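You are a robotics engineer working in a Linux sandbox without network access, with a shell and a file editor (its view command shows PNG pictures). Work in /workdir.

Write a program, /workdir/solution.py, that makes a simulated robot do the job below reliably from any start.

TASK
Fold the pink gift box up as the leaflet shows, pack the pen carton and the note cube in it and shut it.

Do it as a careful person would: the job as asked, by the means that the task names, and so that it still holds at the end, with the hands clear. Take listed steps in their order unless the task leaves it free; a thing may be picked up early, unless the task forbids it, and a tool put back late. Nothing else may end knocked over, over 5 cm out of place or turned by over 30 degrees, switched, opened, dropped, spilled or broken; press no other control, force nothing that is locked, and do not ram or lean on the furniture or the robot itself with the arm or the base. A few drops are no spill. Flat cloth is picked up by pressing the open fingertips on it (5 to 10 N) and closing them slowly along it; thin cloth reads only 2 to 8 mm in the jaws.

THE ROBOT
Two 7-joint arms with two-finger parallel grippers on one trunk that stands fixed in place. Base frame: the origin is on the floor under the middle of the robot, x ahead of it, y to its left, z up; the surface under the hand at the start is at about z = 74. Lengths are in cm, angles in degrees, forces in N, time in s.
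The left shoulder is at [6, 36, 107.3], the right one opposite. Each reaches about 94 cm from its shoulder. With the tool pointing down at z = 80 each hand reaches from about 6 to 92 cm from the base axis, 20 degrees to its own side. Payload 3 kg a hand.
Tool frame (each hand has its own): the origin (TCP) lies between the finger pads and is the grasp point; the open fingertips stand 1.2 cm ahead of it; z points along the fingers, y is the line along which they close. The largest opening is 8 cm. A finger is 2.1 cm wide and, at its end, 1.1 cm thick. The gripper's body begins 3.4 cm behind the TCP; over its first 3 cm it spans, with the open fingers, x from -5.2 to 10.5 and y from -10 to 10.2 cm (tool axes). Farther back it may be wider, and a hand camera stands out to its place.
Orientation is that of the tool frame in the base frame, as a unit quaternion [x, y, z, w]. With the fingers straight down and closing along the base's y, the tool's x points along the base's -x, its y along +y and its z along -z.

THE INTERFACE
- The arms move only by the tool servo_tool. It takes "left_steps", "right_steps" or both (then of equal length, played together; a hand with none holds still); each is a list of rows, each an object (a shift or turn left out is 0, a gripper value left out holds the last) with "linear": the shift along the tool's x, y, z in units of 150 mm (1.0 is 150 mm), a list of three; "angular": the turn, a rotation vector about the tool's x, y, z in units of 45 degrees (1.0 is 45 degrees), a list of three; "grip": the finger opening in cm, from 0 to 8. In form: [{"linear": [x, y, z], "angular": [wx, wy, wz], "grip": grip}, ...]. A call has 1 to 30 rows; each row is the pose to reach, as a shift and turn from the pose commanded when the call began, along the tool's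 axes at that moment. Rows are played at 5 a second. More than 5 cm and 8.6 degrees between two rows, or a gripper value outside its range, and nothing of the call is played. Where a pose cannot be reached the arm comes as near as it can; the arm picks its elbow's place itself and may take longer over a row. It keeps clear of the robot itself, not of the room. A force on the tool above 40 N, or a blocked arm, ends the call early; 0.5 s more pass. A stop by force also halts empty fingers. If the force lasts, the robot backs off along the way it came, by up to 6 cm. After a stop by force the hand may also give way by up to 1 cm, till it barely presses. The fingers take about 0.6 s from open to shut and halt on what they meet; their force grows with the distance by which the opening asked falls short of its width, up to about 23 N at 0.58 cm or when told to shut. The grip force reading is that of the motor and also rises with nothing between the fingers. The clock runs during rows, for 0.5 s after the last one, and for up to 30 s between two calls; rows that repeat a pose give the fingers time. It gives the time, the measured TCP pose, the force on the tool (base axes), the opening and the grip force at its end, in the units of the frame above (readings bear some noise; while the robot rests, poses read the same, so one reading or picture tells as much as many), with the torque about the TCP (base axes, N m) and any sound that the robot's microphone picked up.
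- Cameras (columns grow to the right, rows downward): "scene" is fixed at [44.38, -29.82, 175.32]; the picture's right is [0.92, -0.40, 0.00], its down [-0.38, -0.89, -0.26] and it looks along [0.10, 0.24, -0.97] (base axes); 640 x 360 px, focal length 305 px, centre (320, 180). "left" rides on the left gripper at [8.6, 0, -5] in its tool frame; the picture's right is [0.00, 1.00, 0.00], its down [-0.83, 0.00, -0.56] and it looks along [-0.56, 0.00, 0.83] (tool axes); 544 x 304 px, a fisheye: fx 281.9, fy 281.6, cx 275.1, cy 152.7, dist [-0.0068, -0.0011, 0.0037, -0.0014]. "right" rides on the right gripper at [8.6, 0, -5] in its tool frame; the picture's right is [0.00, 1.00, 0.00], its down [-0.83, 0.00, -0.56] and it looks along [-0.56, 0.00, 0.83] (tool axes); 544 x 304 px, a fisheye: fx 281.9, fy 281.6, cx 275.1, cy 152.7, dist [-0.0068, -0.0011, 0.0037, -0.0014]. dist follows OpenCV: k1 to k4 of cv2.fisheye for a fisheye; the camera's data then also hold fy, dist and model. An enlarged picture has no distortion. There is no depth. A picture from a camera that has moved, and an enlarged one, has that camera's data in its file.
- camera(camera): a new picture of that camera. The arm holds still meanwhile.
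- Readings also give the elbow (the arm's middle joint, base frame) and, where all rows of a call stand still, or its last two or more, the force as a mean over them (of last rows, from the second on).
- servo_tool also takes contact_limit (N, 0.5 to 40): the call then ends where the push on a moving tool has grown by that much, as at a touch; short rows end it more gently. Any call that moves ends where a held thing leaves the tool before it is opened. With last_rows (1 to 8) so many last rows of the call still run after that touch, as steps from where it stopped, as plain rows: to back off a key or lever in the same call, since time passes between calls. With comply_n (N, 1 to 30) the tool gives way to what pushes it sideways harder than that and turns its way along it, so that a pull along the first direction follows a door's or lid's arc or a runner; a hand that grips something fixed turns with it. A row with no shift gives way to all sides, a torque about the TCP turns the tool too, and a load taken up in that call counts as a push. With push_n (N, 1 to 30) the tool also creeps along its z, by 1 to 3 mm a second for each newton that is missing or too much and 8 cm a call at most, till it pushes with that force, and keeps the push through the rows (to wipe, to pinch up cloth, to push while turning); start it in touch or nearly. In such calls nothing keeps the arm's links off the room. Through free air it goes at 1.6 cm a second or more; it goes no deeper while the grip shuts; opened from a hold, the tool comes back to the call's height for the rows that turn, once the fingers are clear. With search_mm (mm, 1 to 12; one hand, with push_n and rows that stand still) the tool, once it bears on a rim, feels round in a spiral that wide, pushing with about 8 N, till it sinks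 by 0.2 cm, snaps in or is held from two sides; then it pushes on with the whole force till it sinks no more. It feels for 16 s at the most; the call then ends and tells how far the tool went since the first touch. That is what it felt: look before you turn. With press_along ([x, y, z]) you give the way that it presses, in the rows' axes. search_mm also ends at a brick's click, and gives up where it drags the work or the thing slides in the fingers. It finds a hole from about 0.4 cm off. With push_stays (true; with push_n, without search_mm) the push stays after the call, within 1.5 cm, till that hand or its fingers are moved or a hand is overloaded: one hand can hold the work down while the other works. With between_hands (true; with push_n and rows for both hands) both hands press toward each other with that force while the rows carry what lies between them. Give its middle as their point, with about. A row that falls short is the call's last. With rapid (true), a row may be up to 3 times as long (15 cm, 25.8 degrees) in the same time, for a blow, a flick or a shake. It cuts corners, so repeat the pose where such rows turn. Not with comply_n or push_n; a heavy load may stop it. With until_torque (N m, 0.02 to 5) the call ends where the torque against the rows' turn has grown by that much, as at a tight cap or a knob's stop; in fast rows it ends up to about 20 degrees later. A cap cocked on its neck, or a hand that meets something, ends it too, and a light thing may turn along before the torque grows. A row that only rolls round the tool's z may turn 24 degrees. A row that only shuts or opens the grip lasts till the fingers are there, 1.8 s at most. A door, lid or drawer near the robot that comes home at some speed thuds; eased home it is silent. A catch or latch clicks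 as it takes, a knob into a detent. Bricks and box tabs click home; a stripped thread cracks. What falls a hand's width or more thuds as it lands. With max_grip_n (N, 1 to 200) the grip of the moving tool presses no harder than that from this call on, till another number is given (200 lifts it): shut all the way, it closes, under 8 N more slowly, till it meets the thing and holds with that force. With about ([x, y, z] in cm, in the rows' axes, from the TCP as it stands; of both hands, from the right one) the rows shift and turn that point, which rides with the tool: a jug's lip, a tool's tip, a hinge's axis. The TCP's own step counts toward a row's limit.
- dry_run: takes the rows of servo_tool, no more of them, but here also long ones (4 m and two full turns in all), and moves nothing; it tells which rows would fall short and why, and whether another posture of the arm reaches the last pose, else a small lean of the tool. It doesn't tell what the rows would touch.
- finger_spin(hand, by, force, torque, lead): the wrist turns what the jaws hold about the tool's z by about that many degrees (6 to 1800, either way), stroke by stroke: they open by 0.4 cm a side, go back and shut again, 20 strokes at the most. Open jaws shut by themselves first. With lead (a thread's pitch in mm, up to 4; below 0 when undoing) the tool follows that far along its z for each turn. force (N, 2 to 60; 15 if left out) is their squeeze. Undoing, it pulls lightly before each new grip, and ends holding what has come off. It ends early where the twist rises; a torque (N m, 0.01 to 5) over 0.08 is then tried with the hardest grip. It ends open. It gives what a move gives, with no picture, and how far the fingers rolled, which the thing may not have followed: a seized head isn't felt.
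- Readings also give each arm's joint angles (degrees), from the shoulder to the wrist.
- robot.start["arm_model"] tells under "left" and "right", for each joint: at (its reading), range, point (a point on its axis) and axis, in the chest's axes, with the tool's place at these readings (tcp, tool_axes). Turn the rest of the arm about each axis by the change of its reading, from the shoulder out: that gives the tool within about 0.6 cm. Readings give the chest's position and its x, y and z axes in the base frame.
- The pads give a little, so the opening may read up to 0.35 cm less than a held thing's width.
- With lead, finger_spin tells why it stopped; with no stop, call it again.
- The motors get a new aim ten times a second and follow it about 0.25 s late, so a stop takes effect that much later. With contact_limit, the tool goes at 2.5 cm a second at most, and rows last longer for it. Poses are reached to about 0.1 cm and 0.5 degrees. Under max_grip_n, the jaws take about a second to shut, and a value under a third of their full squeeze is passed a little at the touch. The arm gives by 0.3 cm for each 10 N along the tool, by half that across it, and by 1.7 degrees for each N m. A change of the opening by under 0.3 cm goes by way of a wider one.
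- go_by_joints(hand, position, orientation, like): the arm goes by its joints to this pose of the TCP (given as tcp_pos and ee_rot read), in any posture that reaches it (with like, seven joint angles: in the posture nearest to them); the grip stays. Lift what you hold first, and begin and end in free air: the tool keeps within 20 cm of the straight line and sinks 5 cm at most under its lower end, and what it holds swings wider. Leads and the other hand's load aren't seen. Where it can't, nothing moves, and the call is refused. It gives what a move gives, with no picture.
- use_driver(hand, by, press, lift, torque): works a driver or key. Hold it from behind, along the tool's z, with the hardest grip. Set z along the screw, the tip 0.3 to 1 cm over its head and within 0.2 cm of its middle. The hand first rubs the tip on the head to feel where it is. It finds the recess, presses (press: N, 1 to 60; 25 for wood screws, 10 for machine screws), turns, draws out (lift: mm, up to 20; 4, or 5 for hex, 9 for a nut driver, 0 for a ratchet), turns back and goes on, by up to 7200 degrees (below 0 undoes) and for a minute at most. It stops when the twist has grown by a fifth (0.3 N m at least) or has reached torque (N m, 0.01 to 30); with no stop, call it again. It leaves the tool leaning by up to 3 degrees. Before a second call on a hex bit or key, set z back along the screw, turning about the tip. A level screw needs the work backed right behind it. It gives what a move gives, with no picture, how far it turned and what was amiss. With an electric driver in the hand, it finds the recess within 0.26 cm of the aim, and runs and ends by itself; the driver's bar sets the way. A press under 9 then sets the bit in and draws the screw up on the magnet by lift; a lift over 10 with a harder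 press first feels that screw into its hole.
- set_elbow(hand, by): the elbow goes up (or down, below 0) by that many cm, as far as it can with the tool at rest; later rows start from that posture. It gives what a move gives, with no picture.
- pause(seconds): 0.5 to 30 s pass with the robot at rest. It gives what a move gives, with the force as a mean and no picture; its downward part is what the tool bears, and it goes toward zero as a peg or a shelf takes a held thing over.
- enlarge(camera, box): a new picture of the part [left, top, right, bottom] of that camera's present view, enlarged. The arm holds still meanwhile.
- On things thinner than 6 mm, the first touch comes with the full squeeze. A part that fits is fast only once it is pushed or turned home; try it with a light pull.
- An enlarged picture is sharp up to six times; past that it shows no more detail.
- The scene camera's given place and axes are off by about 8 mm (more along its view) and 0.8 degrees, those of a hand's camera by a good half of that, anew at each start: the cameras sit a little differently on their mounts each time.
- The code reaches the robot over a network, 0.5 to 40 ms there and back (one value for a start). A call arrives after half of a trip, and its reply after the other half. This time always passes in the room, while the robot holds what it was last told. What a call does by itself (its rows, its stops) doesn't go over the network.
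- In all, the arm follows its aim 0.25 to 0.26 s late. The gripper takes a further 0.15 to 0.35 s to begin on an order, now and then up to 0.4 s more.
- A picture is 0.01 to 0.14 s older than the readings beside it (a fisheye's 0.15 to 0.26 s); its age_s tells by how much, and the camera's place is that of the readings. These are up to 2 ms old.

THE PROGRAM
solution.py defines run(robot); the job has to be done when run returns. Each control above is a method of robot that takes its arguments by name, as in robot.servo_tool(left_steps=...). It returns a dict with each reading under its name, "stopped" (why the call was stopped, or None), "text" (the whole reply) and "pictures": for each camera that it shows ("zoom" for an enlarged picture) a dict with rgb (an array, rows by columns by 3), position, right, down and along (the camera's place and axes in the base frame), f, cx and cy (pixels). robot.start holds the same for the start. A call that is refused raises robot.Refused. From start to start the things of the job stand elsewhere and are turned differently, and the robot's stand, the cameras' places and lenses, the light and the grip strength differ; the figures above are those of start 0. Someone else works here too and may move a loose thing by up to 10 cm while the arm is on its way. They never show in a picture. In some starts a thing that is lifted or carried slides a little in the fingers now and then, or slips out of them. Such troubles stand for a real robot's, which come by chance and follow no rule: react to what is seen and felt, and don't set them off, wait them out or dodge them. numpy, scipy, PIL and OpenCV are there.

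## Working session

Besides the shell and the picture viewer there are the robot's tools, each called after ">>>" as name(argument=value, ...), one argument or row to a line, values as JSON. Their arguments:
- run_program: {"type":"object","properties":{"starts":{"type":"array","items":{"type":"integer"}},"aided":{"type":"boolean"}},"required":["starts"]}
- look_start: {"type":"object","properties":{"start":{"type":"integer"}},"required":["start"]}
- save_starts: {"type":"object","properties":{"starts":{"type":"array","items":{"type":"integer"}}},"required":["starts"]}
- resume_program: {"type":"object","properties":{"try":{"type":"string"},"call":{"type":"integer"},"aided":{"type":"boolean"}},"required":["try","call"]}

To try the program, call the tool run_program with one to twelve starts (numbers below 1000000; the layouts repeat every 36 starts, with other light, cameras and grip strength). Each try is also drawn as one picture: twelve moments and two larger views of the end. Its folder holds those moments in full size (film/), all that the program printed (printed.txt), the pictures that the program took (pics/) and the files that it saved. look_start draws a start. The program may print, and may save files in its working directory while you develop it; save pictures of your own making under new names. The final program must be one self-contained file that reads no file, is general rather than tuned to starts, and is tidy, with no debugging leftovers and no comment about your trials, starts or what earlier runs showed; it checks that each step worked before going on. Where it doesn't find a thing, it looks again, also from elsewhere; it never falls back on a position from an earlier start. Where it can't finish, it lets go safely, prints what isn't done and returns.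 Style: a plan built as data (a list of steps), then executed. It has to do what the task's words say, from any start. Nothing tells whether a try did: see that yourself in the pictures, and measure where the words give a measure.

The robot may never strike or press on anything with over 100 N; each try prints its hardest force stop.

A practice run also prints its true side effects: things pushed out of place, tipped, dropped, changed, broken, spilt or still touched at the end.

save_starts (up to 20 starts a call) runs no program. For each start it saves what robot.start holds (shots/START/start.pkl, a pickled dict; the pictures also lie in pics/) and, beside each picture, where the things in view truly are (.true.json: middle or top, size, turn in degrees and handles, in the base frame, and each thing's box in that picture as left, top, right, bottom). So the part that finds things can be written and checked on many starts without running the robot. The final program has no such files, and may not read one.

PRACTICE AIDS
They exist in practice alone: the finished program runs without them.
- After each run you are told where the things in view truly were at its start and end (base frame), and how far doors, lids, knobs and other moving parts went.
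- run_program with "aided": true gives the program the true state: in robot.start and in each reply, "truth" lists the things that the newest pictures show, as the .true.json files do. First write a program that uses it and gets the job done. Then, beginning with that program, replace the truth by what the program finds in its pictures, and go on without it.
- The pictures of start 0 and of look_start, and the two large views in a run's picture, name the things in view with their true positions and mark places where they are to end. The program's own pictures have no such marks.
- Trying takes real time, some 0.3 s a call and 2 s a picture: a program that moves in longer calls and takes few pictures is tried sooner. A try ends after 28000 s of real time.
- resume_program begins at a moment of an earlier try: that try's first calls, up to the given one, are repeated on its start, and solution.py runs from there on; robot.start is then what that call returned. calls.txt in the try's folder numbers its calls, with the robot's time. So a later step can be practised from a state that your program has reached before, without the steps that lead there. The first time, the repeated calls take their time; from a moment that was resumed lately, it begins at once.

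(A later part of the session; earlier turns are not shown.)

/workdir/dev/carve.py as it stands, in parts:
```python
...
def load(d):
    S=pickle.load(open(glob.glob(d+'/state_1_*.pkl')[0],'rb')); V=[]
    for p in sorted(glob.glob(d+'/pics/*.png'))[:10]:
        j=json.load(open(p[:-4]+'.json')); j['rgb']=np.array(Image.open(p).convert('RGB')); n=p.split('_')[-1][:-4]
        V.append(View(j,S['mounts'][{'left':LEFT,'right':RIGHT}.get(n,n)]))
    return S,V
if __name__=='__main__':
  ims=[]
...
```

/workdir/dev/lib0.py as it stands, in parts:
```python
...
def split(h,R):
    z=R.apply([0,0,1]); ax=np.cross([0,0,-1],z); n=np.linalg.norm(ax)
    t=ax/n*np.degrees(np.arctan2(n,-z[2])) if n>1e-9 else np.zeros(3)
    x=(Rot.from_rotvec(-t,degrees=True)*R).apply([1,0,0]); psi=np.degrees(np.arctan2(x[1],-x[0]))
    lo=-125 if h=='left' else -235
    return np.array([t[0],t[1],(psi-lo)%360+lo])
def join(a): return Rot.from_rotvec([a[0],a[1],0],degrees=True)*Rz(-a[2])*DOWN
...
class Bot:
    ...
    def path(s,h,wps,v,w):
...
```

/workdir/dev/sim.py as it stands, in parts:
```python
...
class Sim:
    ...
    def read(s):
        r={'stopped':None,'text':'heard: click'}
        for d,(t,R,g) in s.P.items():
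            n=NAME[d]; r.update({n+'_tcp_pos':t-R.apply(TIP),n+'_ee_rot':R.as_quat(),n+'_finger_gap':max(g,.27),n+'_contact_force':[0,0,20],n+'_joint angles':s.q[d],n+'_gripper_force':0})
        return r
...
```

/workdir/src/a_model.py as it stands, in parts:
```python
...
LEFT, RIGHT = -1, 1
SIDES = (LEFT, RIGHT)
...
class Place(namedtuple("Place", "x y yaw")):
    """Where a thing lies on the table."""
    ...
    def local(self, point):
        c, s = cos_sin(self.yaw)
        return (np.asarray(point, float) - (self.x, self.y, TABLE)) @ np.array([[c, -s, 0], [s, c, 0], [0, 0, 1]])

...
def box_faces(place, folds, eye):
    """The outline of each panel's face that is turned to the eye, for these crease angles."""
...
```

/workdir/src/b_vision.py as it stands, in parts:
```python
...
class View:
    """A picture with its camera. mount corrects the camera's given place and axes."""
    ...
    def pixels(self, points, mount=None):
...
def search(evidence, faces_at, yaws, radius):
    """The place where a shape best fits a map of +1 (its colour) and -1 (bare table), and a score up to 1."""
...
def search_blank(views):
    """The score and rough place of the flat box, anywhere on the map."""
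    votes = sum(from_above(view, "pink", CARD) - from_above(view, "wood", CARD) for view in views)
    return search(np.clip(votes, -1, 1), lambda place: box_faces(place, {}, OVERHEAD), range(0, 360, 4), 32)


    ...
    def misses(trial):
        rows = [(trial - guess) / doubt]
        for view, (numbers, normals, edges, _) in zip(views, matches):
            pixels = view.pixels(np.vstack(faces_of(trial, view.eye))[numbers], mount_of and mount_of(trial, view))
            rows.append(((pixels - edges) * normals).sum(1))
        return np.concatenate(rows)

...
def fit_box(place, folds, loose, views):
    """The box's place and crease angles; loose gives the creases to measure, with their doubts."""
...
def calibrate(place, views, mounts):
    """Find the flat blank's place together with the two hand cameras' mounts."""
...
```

```bash
cd /workdir; cat src/b_vision.py; cat src/e_fold.py
```

```text
# ---------------------------------------------------------------- seeing

CONTRAST = {"pink": 0.18, "blue": 0.06, "yellow": 0.5}


class View:
    """A picture with its camera. mount corrects the camera's given place and axes."""

    def __init__(self, picture, mount):
        self.picture, self.mount = picture, mount
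        self.eye = np.array(picture["position"], float)
        self.axes = np.array([picture["right"], picture["down"], picture["along"]], float)
        level = np.log(cv2.GaussianBlur(picture["rgb"].astype(np.float32), (0, 0), 0.8) + 4)
        red, blue = level[..., 0] - level[..., 1], level[..., 2] - level[..., 1]
        lit = level[..., 1] > 3.0
        woody = lit & (red > 0.09) & (red < 0.35) & (blue < -0.17) & (blue > -0.5)
        wood_red, wood_blue = (np.median(red[woody]), np.median(blue[woody])) if woody.mean() > 0.03 else (0.2, -0.31)
        red, blue = red - wood_red, blue - wood_blue
        self.colours = {
            "wood": lit & (abs(red) < 0.075) & (abs(blue) < 0.14),
            "pink": lit & (red + blue > 0.3) & (red > -0.02),
            "blue": lit & (red < -0.35) & (blue > 0.4),
            "yellow": lit & (red < -0.08) & (red > -0.28) & (blue < -0.04),
        }
        self.colours["open"] = ndimage.binary_erosion(self.colours["wood"] | self.colours["pink"], iterations=3)
        yellow = cv2.morphologyEx(self.colours["yellow"].astype(np.float32), cv2.MORPH_OPEN, np.ones((3, 3)))
        yellow = cv2.morphologyEx(yellow, cv2.MORPH_CLOSE, np.ones((29, 29)))
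        self.tints = {"pink": red + blue, "blue": -red, "yellow": yellow}

    def pixels(self, points, mount=None):
        mount = self.mount if mount is None else mount
        seen = ((points - self.eye) @ self.axes.T - mount[:3]) @ cv2.Rodrigues(np.radians(mount[3:]))[0]
        x, y, z = np.moveaxis(seen, -1, 0)
        lens, radius = self.picture, np.hypot(x, y) + 1e-9
        angle = np.minimum(np.arctan2(radius, z), 1.45)
        if lens.get("model") == "fisheye":
            spread = angle * (1 + sum(k * angle ** (2 * n + 2) for n, k in enumerate(lens["dist"])))
        else:
            spread = np.tan(angle)
        return np.stack([lens["cx"] + lens["f"] * spread * x / radius,
                         lens["cy"] + lens.get("fy", lens["f"]) * spread * y / radius], -1) - 0.5

    def cover(self, faces):
        """The pixels that these faces would cover."""
        mask = np.zeros(self.picture["rgb"].shape[:2], np.uint8)
        for face in faces:
            cv2.fillPoly(mask, [np.round(self.pixels(face) * 16).astype(np.int32)], 1, shift=4)
        return mask


def sample(image, pixels, outside=0.0):
    """The image's values at these fractional pixels."""
    pixels = pixels.astype(np.float32)
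    return cv2.remap(image.astype(np.float32), pixels[..., 0], pixels[..., 1], cv2.INTER_LINEAR, borderValue=outside)


CELL = 0.5
MAP_X, MAP_Y = np.arange(15, 110, CELL), np.arange(-80, 80, CELL)
MAP = np.stack(np.meshgrid(MAP_X, MAP_Y, indexing="ij"), -1)


def from_above(view, colour, height):
    """How much of each map cell shows this colour, were it all at that height over the table."""
    points = np.concatenate([MAP, np.full((*MAP.shape[:2], 1), TABLE + height)], -1)
    return sample(view.colours[colour], view.pixels(points))


def footprint(faces, corner=(MAP_X[0], MAP_Y[0]), shape=MAP.shape[:2]):
    """The map cells under these faces."""
    mask = np.zeros(shape, np.uint8)
    for face in faces:
        cv2.fillPoly(mask, [np.round((face[:, 1::-1] - corner[::-1]) / CELL * 16).astype(np.int32)], 1, shift=4)
    return mask


def search(evidence, faces_at, yaws, radius):
    """The place where a shape best fits a map of +1 (its colour) and -1 (bare table), and a score up to 1."""
    cells = 2 * int(radius / CELL) + 1
    best = (-np.inf, None)
    for yaw in yaws:
        inside = footprint(faces_at(Place(0, 0, yaw)), (-radius, -radius), (cells, cells)).astype(np.float32)
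        around = cv2.dilate(inside, np.ones((7, 7))) - inside
        score = cv2.filter2D(evidence, -1, 0.65 * inside / inside.sum() - 0.35 * around / around.sum(),
                             borderType=cv2.BORDER_CONSTANT)
        cell = np.unravel_index(score.argmax(), score.shape)
        if score[cell] > best[0]:
            best = (score[cell], Place(*MAP[cell], wrapped(yaw)))
    return best


def search_blank(views):
    """The score and rough place of the flat box, anywhere on the map."""
    votes = sum(from_above(view, "pink", CARD) - from_above(view, "wood", CARD) for view in views)
    return search(np.clip(votes, -1, 1), lambda place: box_faces(place, {}, OVERHEAD), range(0, 360, 4), 32)


def search_item(item, views, table):
    """The score and rough place of the item, from the picture that shows it best."""
    top = block_faces(item.size)[1]
    near = ndimage.binary_dilation(table, iterations=12)
    found = []
    for view in views:
        evidence = from_above(view, item.colour, item.size[2])
        evidence = cv2.morphologyEx(evidence, cv2.MORPH_CLOSE, np.ones((6, 6))) - from_above(view, "wood", item.size[2])
        found.append(search(evidence * near, lambda place: [place.point(top)], range(0, item.period, 6), 10))
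    return max(found, key=lambda hit: hit[0])


def match_outline(view, faces, colour, reach):
    """For the points on the faces' joint outline: their numbers, normals, and the colour's nearby edges."""
    mask = view.cover(faces)
    outlines = [view.pixels(face) for face in faces]
    points = np.vstack(outlines)
    along = np.vstack([np.roll(line, -1, 0) - np.roll(line, 1, 0) for line in outlines])
    normals = along[:, ::-1] * (1, -1) / (np.linalg.norm(along, axis=1, keepdims=True) + 1e-9)
    probes = sample(mask, points[:, None] + normals[:, None] * np.array([-5, -2.5, 2.5, 5])[:, None], np.nan)
    behind, ahead = probes[:, :2].mean(1), probes[:, 2:].mean(1)
    numbers = np.flatnonzero(abs(behind - ahead) > 0.9)
    if not len(numbers):
        return numbers, np.zeros((0, 2)), np.zeros((0, 2)), 0
    points, normals = points[numbers], normals[numbers] * np.sign(behind - ahead)[numbers, None]
    offsets = np.arange(-reach - 2, reach + 2.1, 0.5)
    profile = sample(view.tints[colour], points[:, None] + normals[:, None] * offsets[:, None], np.nan)
    drop, offsets = np.nan_to_num(profile[:, :-8] - profile[:, 8:]), offsets[4:-4]
    peak = (drop * (1 - 0.25 * abs(offsets) / reach)).argmax(1)
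    height = drop[np.arange(len(peak)), peak]
    weight = np.clip(drop - height[:, None] / 2, 0, None) * (abs(offsets - offsets[peak, None]) <= 3)
    shift = (weight * offsets).sum(1) / (weight.sum(1) + 1e-9)
    good = (height > CONTRAST[colour]) & (peak > 0) & (peak < len(offsets) - 1)
    return numbers[good], normals[good], (points + normals * shift[:, None])[good], len(numbers)


def fit_outline(views, faces_of, guess, doubt, colour, mount_of=None):
    """Shift the numbers in guess, each by about its doubt at most, till the modelled outline lies on the seen one.

    Gives the numbers and the share of the outline that then lies on an edge.
    """
    guess, doubt = np.array(guess, float), np.array(doubt, float)
    values, share = guess, 0.0

    def misses(trial):
        rows = [(trial - guess) / doubt]
        for view, (numbers, normals, edges, _) in zip(views, matches):
            pixels = view.pixels(np.vstack(faces_of(trial, view.eye))[numbers], mount_of and mount_of(trial, view))
            rows.append(((pixels - edges) * normals).sum(1))
        return np.concatenate(rows)

    for reach in (16, 10, 6, 4, 3):
        for view in views if mount_of else ():
            view.mount[:] = mount_of(values, view)
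        matches = [match_outline(view, faces_of(values, view.eye), colour, reach) for view in views]
        result = least_squares(misses, values, loss="cauchy", f_scale=reach / 4, x_scale=doubt, max_nfev=8)
        values = result.x
        share = (abs(result.fun[len(guess):]) < 1.5).sum() / max(20, sum(match[3] for match in matches))
    return values, share


def fit_item(item, place, views, lift=0.0):
    """The item's exact place, and the share of its outline that was seen there."""
    faces = [face + (0, 0, lift) for face in block_faces(item.size, item.colour_from)]
    values, share = fit_outline(views, lambda v, eye: [Place(*v).point(face) for face in faces],
                                place, (2, 2, 10), item.colour)
    return Place(*values), share


def fit_box(place, folds, loose, views):
    """The box's place and crease angles; loose gives the creases to measure, with their doubts."""
    def folds_of(values):
        return {**folds, **dict(zip(loose, values[3:]))}

    values, share = fit_outline(views, lambda v, eye: box_faces(Place(*v[:3]), folds_of(v), eye),
                                [*place, *(folds.get(name, 0) for name in loose)], [1, 1, 3, *loose.values()],
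                                "pink")
    return Place(*values[:3]), folds_of(values), share


def search_box(place, folds, views):
    """The place, up to 12 cm and 40 degrees from the given one, where the part-folded box best lies on pink."""
    outline = np.vstack(box_faces(Place(0, 0, 0), folds, OVERHEAD))[::3] - (0, 0, TABLE)
    shifts = np.array([(*shift, 0) for shift in product(sweep(-12, 12, 0.75), repeat=2)])
    evidence = [cv2.GaussianBlur(view.colours["pink"] - view.colours["wood"].astype(np.float32), (0, 0), 3)
                for view in views]
    found = []
    for yaw in place.yaw + sweep(-40, 40, 4):
        points = place._replace(yaw=yaw).point(outline) + shifts[:, None]
        scores = sum(sample(image, view.pixels(points)).mean(1) for image, view in zip(evidence, views))
        found.append((scores.max(), Place(*(shifts[scores.argmax(), :2] + place[:2]), yaw)))
    return max(found)[1]


def calibrate(place, views, mounts):
    """Find the flat blank's place together with the two hand cameras' mounts."""
    def mount_of(values, view):
        return values[3:9] if view.mount is mounts[LEFT] else values[9:]

    doubts = [2, 2, 5] + [0.5, 0.5, 0.9, 0.5, 0.5, 0.5] * 2
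    values, share = fit_outline(views, lambda v, eye: box_faces(Place(*v[:3]), {}, eye),
                                [*place, *np.zeros(12)], doubts, "pink", mount_of)
    mounts[LEFT][:], mounts[RIGHT][:] = values[3:9], values[9:]
    return Place(*values[:3]), share


def open_air(views, height):
    """The map cells that some camera sees through at this height, which rules out thin upright things."""
    return np.max([from_above(view, "open", height) for view in views], 0) > 0.5


def table_top(views, things):
    """The map cells of bare table, counting those under the given footprints, in one piece."""
    wood = np.max([from_above(view, "wood", 0) for view in views], 0) > 0.5
    wood = ndimage.binary_opening(wood, np.ones((3, 3)))
    pieces, _ = ndimage.label(wood | ndimage.binary_dilation(things, iterations=4))
    return ndimage.binary_fill_holes(pieces == np.bincount(pieces[things]).argmax())


# ---------------------------------------------------------------- helpers for folding

def stand_by(job, *sides):
    """Bring hands that are clear of the box to their waiting places beside it."""
    job.arms.settle({side: [job.at(side * 27, -5, 24, FACING, 8)] for side in sides})
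    for side in sides:
        job.arms.ease(side)


def measure(job, sides, doubts=(), otherwise=()):
    """Update the box's place, and the creases in doubt, from these hands' pictures. Tells whether it had stayed put.

    otherwise lists crease angles that the box may have in place of the expected ones.
    """
    before, views = job.box, [job.look(side) for side in sides]

    def best_fit(*places):
        fits = [fit_box(place, {**job.folds, **folds}, dict(doubts), views)
                for place in places for folds in ({}, *otherwise)]
        return max(fits, key=lambda fit: fit[2])

    fit = best_fit(before)
    if fit[2] < 0.55 and not job.anchor:
        fit = best_fit(before, search_box(before, job.folds, views + [job.look("scene")]))
    require(fit[2] > 0.3, "the box is not where and as it should be")
    job.box, job.folds, _ = fit
    return job.box.same_as(before)


def press(job, side, u, v, turn, opening):
    """Pin the card to the table with both fingertips."""
    arms = job.arms
    touching = CARD + corner_drop(turn, opening)
    arms.stage(side, job.at(u, v, 4, turn, opening), job.at(u, v, touching + 1))
    depth = 0.65
    for _ in range(6):
        arms.move(side, job.at(u, v, touching - depth), STILL, speed=0.4)
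        lacking = 16.5 - arms.force(side)[2]
        if abs(lacking) < 4.5:
            return
        depth = min(1.4, depth + 0.022 * lacking)
    raise Failed("the fingertips found nothing to press on")


class Anchor:
    """A hand that holds the box by its front wall, with the fingertips this far from the middle and from the crease."""

    def __init__(self, job, side, u, lean, out=2.4):
        self.job, self.side, self.u, self.lean, self.out = job, side, u, lean, out
        self.frame = job.box

    def way(self, angle, tilt=0.0, lift=0.0, out=None, grip=None):
        """The hand on the wall at this angle, with the floor tilted up about its back crease."""
        (c, s), (wall_c, wall_s), out = cos_sin(tilt), cos_sin(tilt + angle), out or self.out
        return self.job.at(self.side * self.u, HALF_DEPTH * (1 - 2 * c) - out * wall_c,
                           CARD / 2 + lift + 2 * HALF_DEPTH * s + out * wall_s,
                           along_wall(self.side, tilt + angle, self.lean), grip, self.frame)

    def take(self, angle):
        """Straddle the wall and grip it, after a last look with the other hand from close by."""
        arms = self.job.arms
        for _ in range(4):
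            self.frame = self.job.box
            arms.stage(self.side, self.way(angle, out=7.8, grip=4))
            if not measure(self.job, [-self.side]):
                continue
            self.frame = self.job.box
            arms.move(self.side, self.way(angle), speed=1.5, contact_limit=15)
            arms.grip(self.side, 0)
            if self.holds():
                self.job.anchor = self
                return
            self.let_go(angle)
        raise Failed("the front wall cannot be gripped")

    def holds(self):
        return 0.12 < self.job.arms.gap(self.side) < 0.5

    def bend(self, start, end, lift=-0.3):
        """Turn the wall about its crease; a lift below zero presses the box on the table."""
        self.job.arms.move(self.side, *(self.way(angle, lift=lift) for angle in sweep(start, end, 6)), STILL)

    def carry(self, angle, place):
        self.job.arms.move(self.side, self.way(angle, lift=0.1))
        self.job.box = self.frame = place
        self.job.arms.move(self.side, self.way(angle, lift=0.1), STILL, speed=1.2)

    def set_down(self, path):
        """Follow a path that ends with the floor on the table. A wall that has crept in the fingers is gripped anew."""
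< truncated lines 307-341 >
...=below.tip - 4 * below.turn.apply([0, 0, 1])), below, speed=2)
    rising = [under_front_wall(job, angle, np.interp(angle, (0, 30, 100), (pitch, 45, 35)))
              for angle in sweep(0, 100, 5)]
    if arms.move(side, *rising[:9], speed=0.3, contact_limit=13):
        arms.move(side, *rising[9:], STILL, STILL, *rising[:9:-2], speed=2)
    arms.move(side, job.at(0, -13, 4, from_front(48)), speed=2)


def lift_front_wall(job):
    """Pin the floor and lift the overhanging front wall. Near the robot's body the lifting hand has to be steeper."""
    arms, side = job.arms, LEFT if job.box.y > 9 else RIGHT
    pitch = np.interp(job.box.x, (35.5, 37.3, 40.5), (62, 57, 45))
    pinning = upright(0, 1) * about("y", -20)
    arms.settle({-side: [job.at(-side * 26, 10, 14, upright(-side, 0), 6)],
                 side: [job.at(side * 9, 3, 14, upright(0, 1), 3), job.at(0, -7, 11),
                        job.at(0, -14, 4, from_front(pitch))]})
    arms.move(-side, job.at(-side * 12, 10, 12, upright(0, 1)), job.at(0, 2, 6, pinning))
    with suppress(Blocked):
        press(job, -side, 0, 0.5, pinning, 6)
        if measure(job, [side]):
            swing_front_wall_up(job, side, pitch)
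    arms.move(-side, arms.shifted(-side, (0, 0, 1.5)), job.at(-side * 12, 5, 10, upright(0, 1)),
              job.at(-side * 25, 6, 18, upright(-side, 0), 8))
    arms.settle({side: [arms.shifted(side, (-1, 0, 6)), job.at(side * 3, -6, 14, upright(0, 1)),
                        job.at(side * 10, 3, 16), job.at(side * 20, 4, 18, upright(side, 0), 8)], -side: []})


def break_front_crease(job):
    """Lift the front wall till it stays up far enough to be gripped."""
    for _ in range(3):
        lift_front_wall(job)
        job.folds["front"] = 48
        measure(job, SIDES, {"front": 10}, [{"front": 5}, {"front": 25}])
        if job.folds["front"] > 37:
            return
        slide_to_edge(job)
    raise Failed("the front wall does not come up")


def carry_blank_in(job):
    """Take the raised front wall and carry the blank onto the table."""
    arms, anchor = job.arms, Anchor(job, RIGHT, 7.5, 11)
    angle = max(job.folds["front"], np.interp(job.box.x, (36, 39), (58, 50)))
    arms.ease(RIGHT)
    arms.swing(RIGHT, job.at(2, 45, 19, along_wall(RIGHT, 52, anchor.lean), frame=ROOM), WRIST_OVER)
    arms.move(RIGHT, job.at(8, -9, 12, along_wall(RIGHT, angle, anchor.lean), 4))
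    anchor.take(angle)
    anchor.bend(angle, 62, lift=0.1)
    anchor.carry(62, job.flat_place)
    job.folds["front"] = 62


def break_back_crease(job):
    """Pin the back wall and swing the floor up by the front wall, so that the lid no longer lies flat."""
    arms, anchor = job.arms, job.anchor
    pinning = about("y", -16) * upright(0, 1) * about("y", -15)
    arms.move(LEFT, job.at(-14, 8, 11, upright(-1, 1), 0), job.at(-8, 9, 6, pinning))
    press(job, LEFT, -8, 9, pinning, 0)

    def swing(start, end):
        return [anchor.way(62 - 0.18 * tilt, tilt, lift=0.15) for tilt in sweep(start, end, 5)]

    with suppress(OutOfReach):
        arms.move(RIGHT, *swing(0, 60), *[STILL] * 3)
    arms.move(RIGHT, *swing(50, 25))
    arms.move(LEFT, arms.shifted(LEFT, (0, 0, 2)), speed=1)
    arms.move(LEFT, job.at(-10, 8, 16, upright(-1, 1), 8), job.at(-18, 0, 20, upright(-1, 0)))
    anchor.set_down(swing(25, 0))
    arms.stage(RIGHT)
    job.folds["back"] = 21
    measure(job, [LEFT], {"back": 8})
    require(job.folds["back"] > 13, "the back wall has not come up")


def on_front_edge(job, angle, above=0.0):
    """Shut fingertips that push the front wall's upper edge from outside while it stands at this angle."""
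    c, s = cos_sin(angle)
    return job.at(-7.5, -HALF_DEPTH - WALL * c - 0.45, WALL * s - 0.15 * c + above, upright(-1, 0), 0)


def set_front_wall(job):
    """Press the front wall far over and hold it, so that it springs back to about upright."""
    arms, anchor = job.arms, job.anchor
    anchor.bend(62, 120, lift=0.15)
    job.folds["front"] = 120
    measure(job, [LEFT])
    arms.stage(LEFT, on_front_edge(job, 120, 5), on_front_edge(job, 120, 1))
    arms.move(LEFT, on_front_edge(job, 120), STILL, speed=0.4)
    anchor.let_go(120, opening=2.5)
    arms.move(RIGHT, job.at(18.5, 0, 10, PINNING_FLAP, 7), speed=2)
    arms.move(LEFT, *(on_front_edge(job, angle) for angle in sweep(120, 143, 4)), STILL)
    press(job, RIGHT, 18.5, 1, PINNING_FLAP, 7)
    arms.wait(14)
    arms.move(LEFT, *(on_front_edge(job, angle) for angle in sweep(143, 84, 6)), on_front_edge(job, 84, 5))
    job.folds["front"] = 82


def behind_flap(job, angle, gap=0.0):
    """Fingertips behind the far edge of the blank while back wall and lid stand at this angle."""
    c, s = cos_sin(angle)
    length = np.interp(angle, (80, 100), (21.85, 20.25))
    height = 20.25 * s + np.interp(angle, (45, 55), (-1.05, 0.15))
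    way = job.at(-3, HALF_DEPTH + length * c + 1.2 + gap, height, FACING, 0)
    return way._replace(turn=reaching(LEFT, way.tip) * way.turn)


def push_back_wall_over(job):
    """Push lid and back wall far over and hold them, while the other hand pins the blank."""
    arms, resting = job.arms, job.folds["back"] - 3
    start = behind_flap(job, resting, gap=1.2)
    arms.move(LEFT, job.at(-10, 10, max(18, start.tip[2] - TABLE + 6), upright(-1, -1)),
              start._replace(tip=start.tip + (0, 0, 9)))
    arms.stage(LEFT, start)
    arms.move(LEFT, *(behind_flap(job, angle) for angle in (*sweep(resting, 130, 5), *sweep(133, 148, 3))))
    arms.wait(12)
    arms.move(LEFT, *(behind_flap(job, angle) for angle in sweep(145, 70, 5)), job.at(-3, 17, 25), job.at(-27, 14, 25))
    arms.move(RIGHT, arms.shifted(RIGHT, (0, 0, 3)), job.at(24, -4, 16, upright(1, 0)))
    stand_by(job, LEFT, RIGHT)


def set_back_wall(job):
    """Bend the back wall over till it is seen to stay nearly upright."""
    for _ in range(3):
        push_back_wall_over(job)
        job.folds.update(back=76, lid=0)
        measure(job, SIDES, {"front": 8, "back": 8, "lid": 5}, [{"back": angle} for angle in (20, 40, 58)])
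        require(job.folds["front"] > 62, "the front wall does not stand")
        job.folds["front"] = 82
        if job.folds["back"] > 66:
            return
        job.arms.move(RIGHT, job.at(24, -3, 20, upright(1, 0), 7))
        job.arms.swing(RIGHT, job.at(20, 0, 16, PINNING_FLAP), ELBOW_OUT)
        press(job, RIGHT, 18.5, 1, PINNING_FLAP, 7)
    raise Failed("the back wall does not stand")


def hold_box(job, side, u, lean, out):
    """Take the front wall with this hand, stand it upright and bring the box square to its working place."""
    anchor = Anchor(job, side, u, lean, out)
    angle = job.folds["front"]
    job.arms.move(side, job.at(side * 22, -8, 20, upright(side, 0), 4))
    job.arms.swing(side, job.at(side * u, -9, 13, along_wall(side, angle, lean)), ELBOW_OUT)
    anchor.take(angle)
    anchor.bend(angle, 88, lift=0.1)
    anchor.carry(88, job.work_place)
    anchor.bend(88, 88)
    job.folds["front"] = 88
    measure(job, [-side], {"back": 4})


def release_box(job):
    """Let go of the front wall and look at the box."""
    anchor, side = job.anchor, job.anchor.side
    anchor.let_go(88)
    job.arms.move(side, job.at(side * anchor.u, -13, 14, upright(side, 0)), job.at(side * 22, -12, 20))
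    measure_afresh(job)


def measure_afresh(job):
    """With both hands back at their waiting places, see where the box now is."""
    stand_by(job, LEFT, RIGHT)
    measure(job, SIDES, {"back": 3, "lid": 8})


# ---------------------------------------------------------------- the sides

def at_ear(job, side, end, angle, wall, opening):
    """One finger outside an ear that stands at this angle. end is -1 for the front ear, 1 for the back ear."""
    (wall_c, wall_s), (c, s) = cos_sin(wall), cos_sin(angle)
    along, inward = np.array([0, end * wall_c, wall_s]), np.array([0, -end * wall_s, wall_c])
    out = np.array([side, 0, 0])
    root = (side * 9.49, end * HALF_DEPTH, CARD / 2) + 1.7 * along
    u, v, z = root + (3.7 * c + 0.15 * s) * out + (3.7 * s - 0.15 * c) * inward
    return job.at(u + side * 0.6, v - end * opening / 2, max(1.7, z - 0.7), from_side(side, 35), opening)


def fold_ears(job, side):
    """Turn the front ear and the back ear in, first one by one and then both together."""
    arms, back = job.arms, job.folds["back"]

    def outside(way, out, up=0.0):
        return way._replace(tip=job.box.point(job.box.local(way.tip) + (side * out, 0, up)))

    start = at_ear(job, side, -1, -25, 88, 3)
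    arms.move(side, job.at(side * 27, -7, 18, from_side(side, 60), 3), outside(start, 6, 8))
    arms.stage(side, outside(start, 4))
    arms.move(side, start, *(at_ear(job, side, -1, angle, 88, 3) for angle in sweep(-20, 70, 10)), *[STILL] * 4)
    start = at_ear(job, side, 1, -25, back, 7)
    arms.move(side, job.at(side * 17, -1, 2), job.at(side * 17, 1, 2, grip=7), outside(start, 4), start, speed=3)
    turning = [at_ear(job, side, 1, angle, back, np.interp(angle, (0, 50), (7, 2))) for angle in sweep(-20, 80, 10)]
    arms.move(side, *turning, *[STILL] * 3)
    arms.move(side, job.at(side * 16.5, 1, 2), job.at(side * 16.5, 0.2, 2, grip=8), *[STILL] * 3, speed=3)
    deepest = 8.7 if back < 82 else 9.6
    between = [job.at(side * u, 0.2, 1.8, grip=np.interp(u, (10.3, 13), (5.4, 8))) for u in sweep(14, deepest, 0.7)]
    arms.move(side, *between, STILL)
    arms.wait(4)
    arms.move(side, job.at(side * 16, 0, 2.5, grip=4.4), job.at(side * 25, -3.6, 4, from_side(side, 45), 0), speed=2)
    job.folds.update({("front ear", side): 60, ("back ear", side): 55})


def press_ears_home(job, side):
    """Bend both ears much further, for a side whose walls can no longer give way to the rising side wall."""
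    arms, turn = job.arms, from_front(75) * about("z", 180)
    arms.move(side, job.at(side * 28, -3, 12, from_side(side, 70)), job.at(side * 26, -2, 12, turn))
    for v, z, deepest, leaving in ((-2.6, 2.4, 9.8, (15, 2.6)), (1.9, 3.0, 7.0, (7.4, 7))):
        arms.stage(side, job.at(side * 15, v, z))
        arms.move(side, job.at(side * 11, v, z), speed=2)
        with suppress(OutOfReach):
            arms.move(side, job.at(side * deepest, v, z), speed=0.4, contact_limit=7)
        arms.wait(4)
        arms.move(side, job.at(side * leaving[0], v, leaving[1]), speed=1)
    arms.move(side, job.at(side * 26, -2, 12), job.at(side * 28, -3, 12, from_side(side, 70)),
              job.at(side * 25, -3.6, 4, from_side(side, 45)))
    job.folds.update({("front ear", side): 75, ("back ear", side): 75})


def under_side_wall(job, side, angle):
    """Fingertips that push the end of the side flap from outside while it stands at this angle."""
    (c, s), half = cos_sin(angle), np.sqrt(0.5)
    along = np.array([c, s])
    edge = (HALF_WIDTH, CARD / 2) + 11.6 * along + CARD / 2 * np.array([s, -c])
    u, z = edge - 1.5 * (np.array([half, half]) if angle < 45 else along) + 1.05 * np.array([half, -half])
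    return job.at(side * u, -3.3, max(z, 1.1), from_side(side, 45))


def raise_side(job, side, wall):
    """Tip the box to get a finger under the side flap, set the box down and swing the flap up.

    wall is the angle at which the front wall is held meanwhile.
    """
    arms, anchor = job.arms, job.anchor
    anchor.bend(88, wall, lift=0)
    tipping = [anchor.way(wall - min(4, 85 - wall) * tilt / 20, tilt) for tilt in sweep(0, 20, 5)]
    arms.move(-side, *tipping)
    arms.stage(side, job.at(side * 24.5, -3.5, 4), job.at(side * 24, -3.5, 1.1), speed=2)
    arms.move(side, job.at(side * 21.1, -3.5, 1.1), speed=1)
    anchor.set_down(tipping[::-1])
    arms.move(-side, anchor.way(wall, lift=-0.25), STILL)
    arms.move(side, *(under_side_wall(job, side, angle) for angle in sweep(16, 88, 4)), *[STILL] * 3,
              *(under_side_wall(job, side, angle) for angle in sweep(80, 40, 10)), job.at(side * 24, -3, 9))
    job.folds["outer", side] = 37
    measure(job, [side], {("outer", side): 8}, [{("outer", side): angle} for angle in (0, 18)])
    require(job.folds["outer", side] > 25, "the side wall has not come up")


def over_side(job, side, pad, z, opening=4.6):
    """Jaws across the side wall, with the inner finger's pad at this distance from the middle."""
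    return job.at(side * (pad + opening / 2), -1, z, FACING, opening)


def fold_inner_wall(job, side, wall):
    """Bring the side flap upright with the inner finger and bend its upper half over into the box."""
    arms = job.arms
    rising = [over_side(job, side, HALF_WIDTH + 1.25 + 11.5 * c, 11.5 * s - 1.15)
              for c, s in map(cos_sin, sweep(25, 85, 5))]
    bending = [over_side(job, side, *spot) for spot in ((10.85, 10.3), (9.3, 10), (7.9, 9.1), (7, 7.8), (6.7, 6.8))]
    arms.move(side, job.at(side * 28, -2, 12, from_side(side, 75), 4.6))
    arms.stage(side, job.at(side * 27, -1, 11, FACING))
    arms.move(side, *rising)
    job.anchor.bend(wall, 88)
    arms.move(side, *bending, speed=0.6)


def steady_lid(job, side):
    """Let go of the front wall and push lid and back wall upright, so that the back ear lies low."""
    arms = job.arms
    job.anchor.let_go(88)
    turn = upright(side, 0) * about("y", -10)
    arms.move(side, job.at(side * 14, -8, 14, turn, 0), job.at(side * 14, -4, 26), job.at(side * 10, 18, 26))
    arms.stage(side, job.at(side * 6.5, 18, 18))
    arms.move(side, job.at(side * 6.5, 12, 19.5), job.at(side * 6.5, 6.6, 20), STILL, speed=1)


def lock_side(job, side):
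    """Push the inner wall down and pinch the double wall low, till its tabs click into the floor."""
    arms = job.arms
    down = [over_side(job, side, *spot) for spot in ((6.4, 5.6), (6.3, 4.8), (6.3, 4), (6.4, 2.6))]
    require(arms.move(side, *down, speed=0.4, contact_limit=15), "the inner wall does not go down")
    arms.move(side, *(over_side(job, side, 10.5 - opening, 2.6, opening) for opening in (4, 3.5, 3, 3, 3)))
    clicks = arms.clicks
    for squeeze in (5, 3, 8, 4):
        arms.move(side, over_side(job, side, 7.4, 1.5, 3), speed=0.4)
        arms.move(side, *[job.at(side * 9.3, -1, 1.5, grip=0)] * 10, max_grip_n=FULL_GRIP)
        arms.move(side, *[Way(grip=0)] * 3, job.at(side * 9.4, -1, 0.95), STILL, speed=0.15, max_grip_n=squeeze)
        arms.move(side, *[Way(grip=3)] * 5, max_grip_n=FULL_GRIP)
        if arms.clicks > clicks:
            break
    require(arms.clicks > clicks, "the tabs do not click home")
    arms.move(side, job.at(side * 9.4, -1, 8), job.at(side * 24, -5, 14), speed=2)
    stand_by(job, side)
    job.folds.update({(name, side): angle for name, angle in
                      (("front ear", 89), ("back ear", 89), ("outer", 90), ("rim", 80), ("inner", 100))})
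    job.folds.update(front=87, back=87, lid=4)
    measure(job, [side], {"back": 3})


def leave_lid(job, side):
    """Draw the hand that steadied the lid back, up and aside."""
    job.arms.move(side, job.at(side * 6.5, 11, 20), job.at(side * 6.5, 11, 26), job.at(side * 27, 4, 26), speed=3)
```

```bash
cd /workdir; for n in 112 113 114 115 116 117 118 119 120 121 122 123; do python3 - $n <<'E'
import sys
L=[l.split() for l in open(f'runs/097_start{sys.argv[1]}/calls.txt')]
L=[(int(l[0]),float(l[1]),l[3]) for l in L if l and l[0].isdigit()]
out=[]
for i in range(len(L)-60 if sys.argv[1]!='112' else 335,len(L)-4):
    if [x[2] for x in L[i:i+4]]==['camera','camera','servo_tool','camera']:
        out.append([round(L[k][1]-L[k-1][1],1) for k in range(i+2,min(i+8,len(L)))])
print(sys.argv[1],out[-4:] if sys.argv[1]=='112' else out[-1])
E
done; ls runs/097_start112/pics/*.png | head -20; cat runs/097_start112/pics/390_right.json; ls runs/098_start76/pics/*.png | tail -3; grep -h "'lid': -[0-9]*, 'flap'" runs/*/log.txt | sed 's/.*share//' | sort | uniq -c | sort -k2 | head -80
```

```text
112 [[6.1, 0.0, 4.3, 1.9, 2.4, 4.1], [6.5, 0.0, 2.5, 4.1, 1.5, 3.5], [6.5, 0.0, 2.5, 4.1, 1.5, 3.5], [6.5, 0.0, 2.5, 4.1, 1.6, 3.5]]
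113 [6.3, 0.0, 4.1, 1.9, 2.4, 1.6]
114 [6.3, 0.1, 4.1, 1.9, 2.4, 1.8]
115 [6.3, 0.0, 4.2, 1.9, 2.4, 1.7]
116 [6.3, 0.0, 4.0, 2.0, 2.3, 1.7]
117 [6.0, 0.1, 4.0, 1.9, 2.3, 1.8]
118 [6.2, 0.1, 4.0, 1.9, 2.4, 1.7]
119 [6.3, 0.0, 4.1, 1.9, 2.4, 1.7]
120 [6.3, 0.0, 4.0, 2.0, 2.3, 1.6]
121 [6.2, 0.1, 4.1, 1.9, 2.3, 1.9]
122 [6.3, 0.0, 4.1, 1.9, 2.3, 1.8]
123 [6.2, 0.1, 4.1, 1.9, 2.4, 1.7]
runs/097_start112/pics/000_left.png
runs/097_start112/pics/000_right.png
runs/097_start112/pics/000_scene.png
runs/097_start112/pics/002_left.png
runs/097_start112/pics/003_right.png
runs/097_start112/pics/004_scene.png
runs/097_start112/pics/006_left.png
runs/097_start112/pics/007_right.png
runs/097_start112/pics/010_left.png
runs/097_start112/pics/011_right.png
runs/097_start112/pics/014_left.png
runs/097_start112/pics/025_left.png
runs/097_start112/pics/027_right.png
runs/097_start112/pics/037_right.png
runs/097_start112/pics/040_left.png
runs/097_start112/pics/041_right.png
runs/097_start112/pics/064_left.png
runs/097_start112/pics/065_right.png
runs/097_start112/pics/067_left.png
runs/097_start112/pics/068_right.png
{"position": [42.74, 4.27, 97.66], "right": [0.0029, -1.0, -0.001], "down": [-0.9348, -0.0023, -0.3553], "along": [0.3553, 0.002, -0.9348], "f": 281.9, "cx": 275.1, "cy": 152.7, "fy": 281.6, "dist": [-0.0068, -0.0011, 0.0037, -0.0014], "model": "fisheye", "age_s": 0.176}runs/098_start76/pics/305_left.png
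runs/098_start76/pics/312_left.png
runs/098_start76/pics/330_left.png
      1  0.57 {'lid': -34, 'flap': 50}
      1  0.59 {'lid': -32, 'flap': 50}
      1  0.60 {'lid': -32, 'flap': 51}
      1  0.61 {'lid': -32, 'flap': 49}
      1  0.62 {'lid': -30, 'flap': 51}
      1  0.62 {'lid': -33, 'flap': 50}
      1  0.63 {'lid': -30, 'flap': -114}
      1  0.63 {'lid': -31, 'flap': 49}
      2  0.63 {'lid': -31, 'flap': 50}
      1  0.63 {'lid': -33, 'flap': 50}
      1  0.64 {'lid': -30, 'flap': 50}
      2  0.64 {'lid': -31, 'flap': 50}
      1  0.64 {'lid': -32, 'flap': 50}
      1  0.64 {'lid': -33, 'flap': 49}
      1  0.65 {'lid': -30, 'flap': 48}
      1  0.65 {'lid': -30, 'flap': 49}
      1  0.65 {'lid': -30, 'flap': 50}
      1  0.65 {'lid': -31, 'flap': 49}
      1  0.65 {'lid': -32, 'flap': 51}
      1  0.65 {'lid': -33, 'flap': 51}
      1  0.66 {'lid': -30, 'flap': 50}
      1  0.66 {'lid': -31, 'flap': 49}
      1  0.66 {'lid': -31, 'flap': 50}
      1  0.66 {'lid': -32, 'flap': 50}
      1  0.67 {'lid': -30, 'flap': 50}
      1  0.67 {'lid': -31, 'flap': 50}
      1  0.67 {'lid': -32, 'flap': 49}
      1  0.68 {'lid': -31, 'flap': 48}
      1  0.68 {'lid': -31, 'flap': 50}
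      1  0.68 {'lid': -31, 'flap': 51}
      1  0.68 {'lid': -32, 'flap': 49}
      1  0.68 {'lid': -32, 'flap': 50}
      1  0.68 {'lid': -32, 'flap': 51}
      1  0.68 {'lid': -33, 'flap': 49}
      1  0.69 {'lid': -30, 'flap': 48}
      1  0.69 {'lid': -31, 'flap': 50}
      2  0.69 {'lid': -32, 'flap': 50}
      1  0.70 {'lid': -30, 'flap': 49}
      1  0.70 {'lid': -30, 'flap': 50}
      1  0.70 {'lid': -32, 'flap': 51}
      1  0.71 {'lid': -31, 'flap': 50}
      1  0.71 {'lid': -32, 'flap': 50}
      1  0.71 {'lid': -33, 'flap': 51}
      1  0.93 {'lid': -31, 'flap': 49}
      1  0.93 {'lid': -32, 'flap': 49}
```

```bash
cd /workdir; cat > dev/off.py <<'E'
import sys,json,glob,os
sys.path.insert(0,'/workdir')
import numpy as np
from PIL import Image
exec(''.join(open(f).read() for f in sorted(glob.glob('/workdir/src/*.py'))))
np.set_printoptions(precision=2,suppress=True,linewidth=200)
def pic(f):
    p=json.load(open(f[:-4]+'.json')); p['rgb']=np.array(Image.open(f).convert('RGB')); return p
class Run:
    def __init__(s,d):
        s.d=d; s.mounts={LEFT:np.zeros(6),RIGHT:np.zeros(6),'scene':np.zeros(6)}
        s.files=sorted(glob.glob(d+'/pics/*.png'))
        hs=[f for f in s.files if 'scene' not in f and '/000_' not in f][:6]
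        v=[s.view(f) for f in hs]
        box=search_blank(v[2:4])[1]; s.box,s.share=calibrate(box,v,s.mounts)
    def view(s,f):
        if isinstance(f,int): f=[x for x in s.files if os.path.basename(x).startswith('%03d_'%f)][0]
        return View(pic(f),s.mounts[LEFT if 'left' in f else RIGHT if 'right' in f else 'scene'])
FOLDED={(n,s):a for s in SIDES for n,a in (("front ear",89),("back ear",89),("outer",90),("rim",80),("inner",100),("wing",95))}
def draw(view,place,folds,out,scale=2):
    im=cv2.resize(view.picture['rgb'],None,fx=scale,fy=scale,interpolation=cv2.INTER_CUBIC).copy()
    for f in box_faces(place,folds,view.eye):
        cv2.polylines(im,[np.round((view.pixels(f)+.5)*scale).astype(np.int32)],True,(0,255,0),1)
    Image.fromarray(im).save(out)
E
python3 - <<'E'
exec(open('/workdir/dev/off.py').read())
r=Run('runs/097_start112'); print(r.box,r.share,r.mounts)
F={**FOLDED,'front':88,'back':84,'lid':-31,'flap':50}
p,f,s=fit_box(Place(55,4.5,-90),F,{'back':3,'lid':8},[r.view(382),r.view(383)]); print('both',np.array(p),s,f['back'],f['lid'])
for a,b,c in ((390,391,393),(411,412,414),(430,431,433),(450,451,453)):
    F2={**F,'back':90,'lid':54,'flap':50}
    p2,f2,s=fit_box(p,F2,{'lid':3,'flap':5},[r.view(a)]); print(a,np.array(p2),round(s,2),round(f2['lid']),round(f2['flap']), 'cam',p2.local(r.view(a).eye))
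    if a==390: draw(r.view(a),p2,f2,'/tmp/a.png')
    for k in (b,c):
        p3,f3,s=fit_box(p2,f2,{'lid':3},[r.view(k)]); print('  ',k,np.array(p3),round(s,2),round(f3['lid']))
    p=p3
r=Run('runs/098_start76')
v=r.view(330); F={**FOLDED,'front':88,'back':84,'lid':-31,'flap':52}
p,f,s=fit_box(Place(55,4.5,-90),F,{'lid':8,'flap':10},[v]); print(np.array(p),s,f['lid'],f['flap']); draw(v,p,f,'/tmp/b.png')
Image.fromarray(np.vstack([np.array(Image.open('/tmp/a.png')),np.array(Image.open('/tmp/b.png'))])).save('/tmp/a.png')
E
```

```text
Place(x=np.float64(67.78801288522409), y=np.float64(17.156781945475352), yaw=np.float64(176.90864384777277)) 0.9526315789473684 {-1: array([ 0.16,  0.4 ,  0.02, -0.07,  0.22, -0.29]), 1: array([ 0.16, -0.06, -0.96,  0.1 ,  0.44, -0.26]), 'scene': array([0., 0., 0., 0., 0., 0.])}
both [ 54.94   4.5  -89.56] 0.8229755178907722 83.365202472924 -32.02344308085933
390 [ 54.65   4.35 -89.75] 0.89 54 50 cam [  0.02 -11.91  23.66]
   391 [ 54.44   4.71 -89.64] 0.61 51
   393 [ 54.47   4.7  -89.65] 0.63 49
411 [ 54.01   4.14 -89.83] 0.79 55 61 cam [ -0.32 -11.96  23.74]
   412 [ 53.8    4.51 -89.78] 0.65 54
   414 [ 54.29   4.45 -90.05] 0.6 55
430 [ 55.29   4.02 -90.63] 0.85 55 62 cam [ -0.35 -11.82  23.57]
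   431 [ 55.08   4.43 -90.65] 0.63 53
   433 [ 55.83   4.37 -90.78] 0.66 56
450 [ 56.87   3.94 -90.92] 0.87 55 62 cam [ -0.26 -12.19  23.69]
   451 [ 56.65   4.35 -91.05] 0.67 53
   453 [ 57.1    4.35 -91.34] 0.71 55
[ 55.08   4.58 -90.2 ] 0.6341463414634146 -31.21251929417381 49.37016341384891
```

View /tmp/a.png

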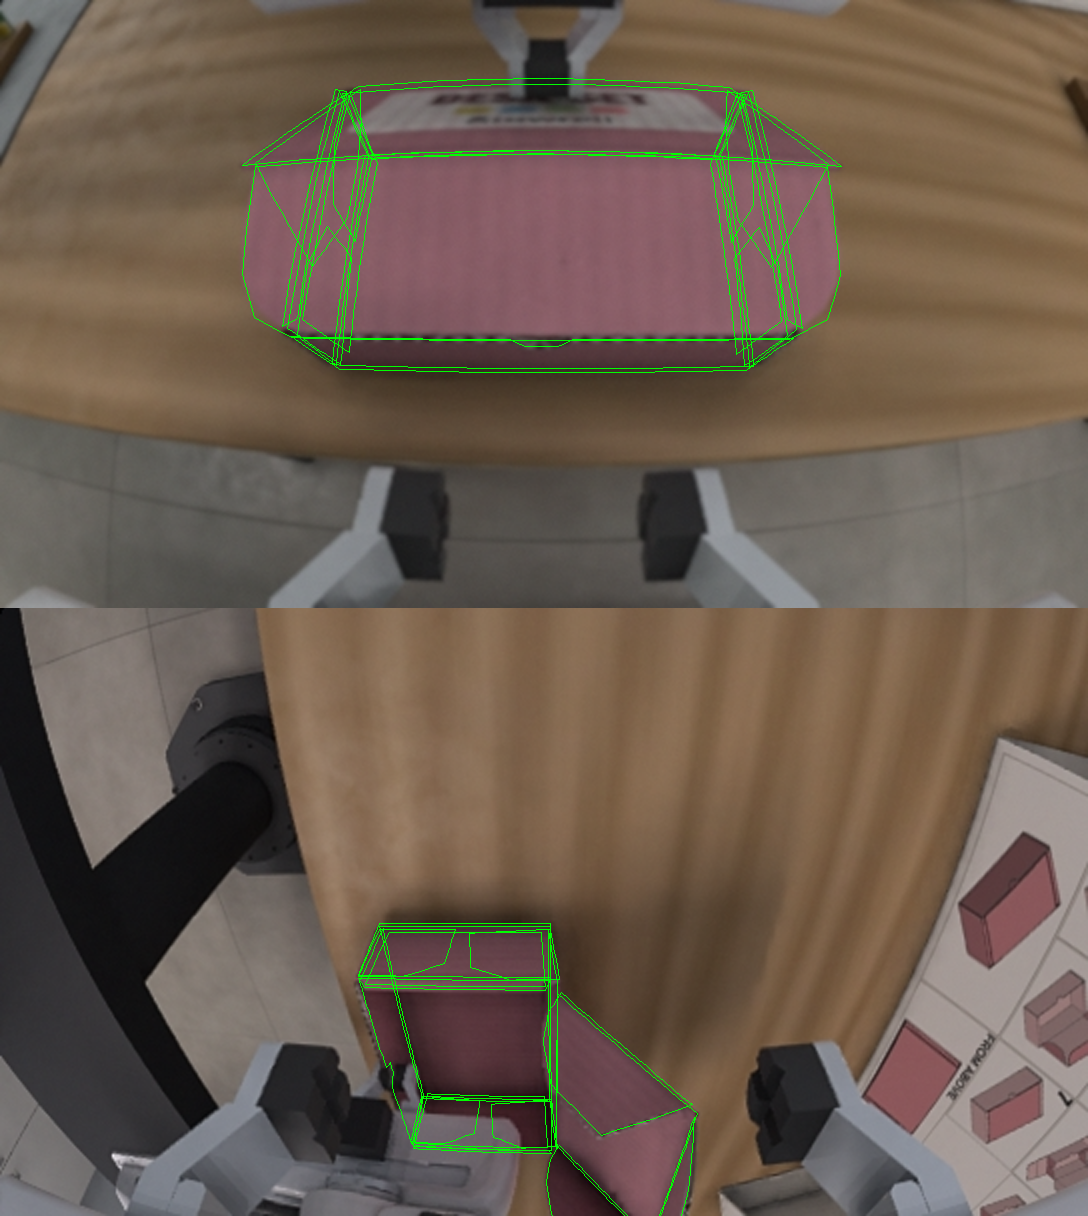

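```bash
cd /workdir
cat > dev/cmpfit.py <<'E'
exec(open('/workdir/dev/off.py').read())
import re
from multiprocessing import Pool
old=fit_outline
src=open('/workdir/src/b_vision.py').read()
a=src.index('def fit_outline'); b=src.index('def fit_item')
new_src=src[a:b].replace('def fit_outline','def new').replace('''        result = least_squares(misses, values, loss="cauchy", f_scale=reach / 4, x_scale=doubt, max_nfev=8)
        values = result.x
''','''        result = least_squares(lambda step: misses(values + step * doubt), np.zeros(len(guess)),
                               loss="cauchy", f_scale=reach / 4, max_nfev=8)
        values = values + result.x * doubt
''')
exec(new_src)
def one(d):
    global fit_outline
    L=open(d+'/log.txt').read()
    m=re.search(r"== 28 .*after call (\d+).*box\(([-\d.]+), ([-\d.]+), ([-\d.]+)",L)
    if not m: m=re.search(r"== 27 .*after call (\d+).*box\(([-\d.]+), ([-\d.]+), ([-\d.]+)",L)
    T=np.array([float(x) for x in m.groups()[1:]])
    out={}
    for name,fn in (('old',old),('new',new)):
        fit_outline=fn; rng=np.random.default_rng(1)
        r=Run(d)
        # step-27 picture: left camera near (-24-8.6.., 6, 30)
        c=[f for f in r.files if 'left' in f and np.linalg.norm(Place(*T).local(pic(f)['position'])-(-32.6,6,30.2))<1.2]
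        if not c: return None
        v=r.view(c[-1]); k=r.files.index(c[-1]); both=[r.view(f) for f in r.files[k+1:k+3]]
        F={**FOLDED,'front':88,'back':84,'lid':-31,'flap':52}
        A=[];B=[]
        for i in range(12):
            p,f,s=fit_box(Place(*(T+rng.normal(size=3)*(.25,.25,.7))),F,{'lid':8,'flap':10},[v]); A.append([*(np.array(p)-T),f['lid'],f['flap'],s])
        for i in range(10 if len(both)==2 else 0):
            p,f,s=fit_box(Place(*(T+rng.normal(size=3)*(1.3,1.3,4))),F,{'back':3,'lid':8},both); B.append([*(np.array(p)-T),f['back'],f['lid'],s])
        out[name]=(np.array(A),np.array(B).reshape(-1,6),r.share,np.r_[r.mounts[LEFT],r.mounts[RIGHT]])
    return out
if __name__=='__main__':
    ds=[d for d in sorted(glob.glob('/workdir/runs/09[2368]*')) if os.path.exists(d+'/log.txt') and '== 27' in open(d+'/log.txt').read()]
    R=[x for x in Pool(os.cpu_count()).map(one,ds) if x]
    for n in ('old','new'):
        A=np.vstack([x[n][0] for x in R]); B=np.vstack([x[n][1] for x in R])
        print(n,len(A),'flap off',(abs(A[:,4]-50)>8).sum(),'med abs',np.median(abs(A[:,:3]),0),'share',A[:,5].mean().round(3),'| wide',len(B),'lost',(np.hypot(B[:,0],B[:,1])>.6).sum(),np.median(abs(B[:,:3]),0),'cal',np.mean([x[n][2] for x in R]).round(3))
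    print('mount diff',np.max([abs(x['old'][3]-x['new'][3]) for x in R],0))
E
nproc; time OMP_NUM_THREADS=1 OPENBLAS_NUM_THREADS=1 python3 dev/cmpfit.py
```

```text
2
old 312 flap off 7 med abs [0.17 0.2  0.2 ] share 0.66 | wide 250 lost 10 [0.04 0.04 0.21] cal 0.943
new 312 flap off 5 med abs [0.17 0.21 0.2 ] share 0.66 | wide 250 lost 10 [0.04 0.04 0.21] cal 0.943
mount diff [0. 0. 0. 0. 0. 0. 0. 0. 0. 0. 0. 0.]
real	9m13.474s
user	13m46.015s
sys	0m3.666s
```

```bash
cd /workdir; python3 - <<'E'
s=open('dev/cmpfit.py').read()
s=s.replace("        r=Run(d)\n","        r=RUN\n").replace("    out={}\n","    out={}; RUN=Run(d)\n").replace("range(10 if len(both)==2 else 0)","range(0)")
s=s.replace("A.append([*(np.array(p)-T),f['lid'],f['flap'],s])","A.append([*(np.array(p)-T),f['lid'],f['flap'],s]); abs(f['flap']-50)>8 and print(name,d[-12:],i,np.array(A[-1]),flush=True)")
s=s[:s.index("    for n in ('old','new'):\n        A=np.vstack")]
open('dev/cmpfit2.py','w').write(s)
E
time OMP_NUM_THREADS=1 OPENBLAS_NUM_THREADS=1 python3 dev/cmpfit2.py
```

```text
old /092_start68 7 [   0.12    0.27   -0.01  -31.54 -310.19    0.69]
old /092_start68 8 [  0.11   0.26  -0.08 -31.58  63.37   0.59]
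new /092_start65 0 [ -0.25   0.34   0.26 -29.97  64.47   0.58]
old /093_start23 8 [  0.     0.25   0.33 -29.95  62.84   0.52]
old /096_start31 8 [ -0.2   -0.04  -0.33 -32.68  65.41   0.6 ]
new /096_start31 8 [ -0.22  -0.05  -0.34 -33.23  66.1    0.6 ]
old /096_start50 7 [   0.03    0.14   -0.31  -32.03 -309.49    0.64]
new /096_start50 8 [  0.04   0.15  -0.16 -31.69  64.13   0.59]
old 098_start113 4 [ -0.46   0.3    0.06 -32.25  66.17   0.58]
new /096_start57 8 [  0.01   0.24  -0.45 -30.65  64.44   0.65]
old 098_start121 6 [  0.02   0.11   0.17 -30.57 610.17   0.66]
new /098_start76 8 [  0.2    0.09  -0.05 -31.3   66.36   0.55]
real	4m33.181s
user	6m7.834s
sys	0m2.165s
```

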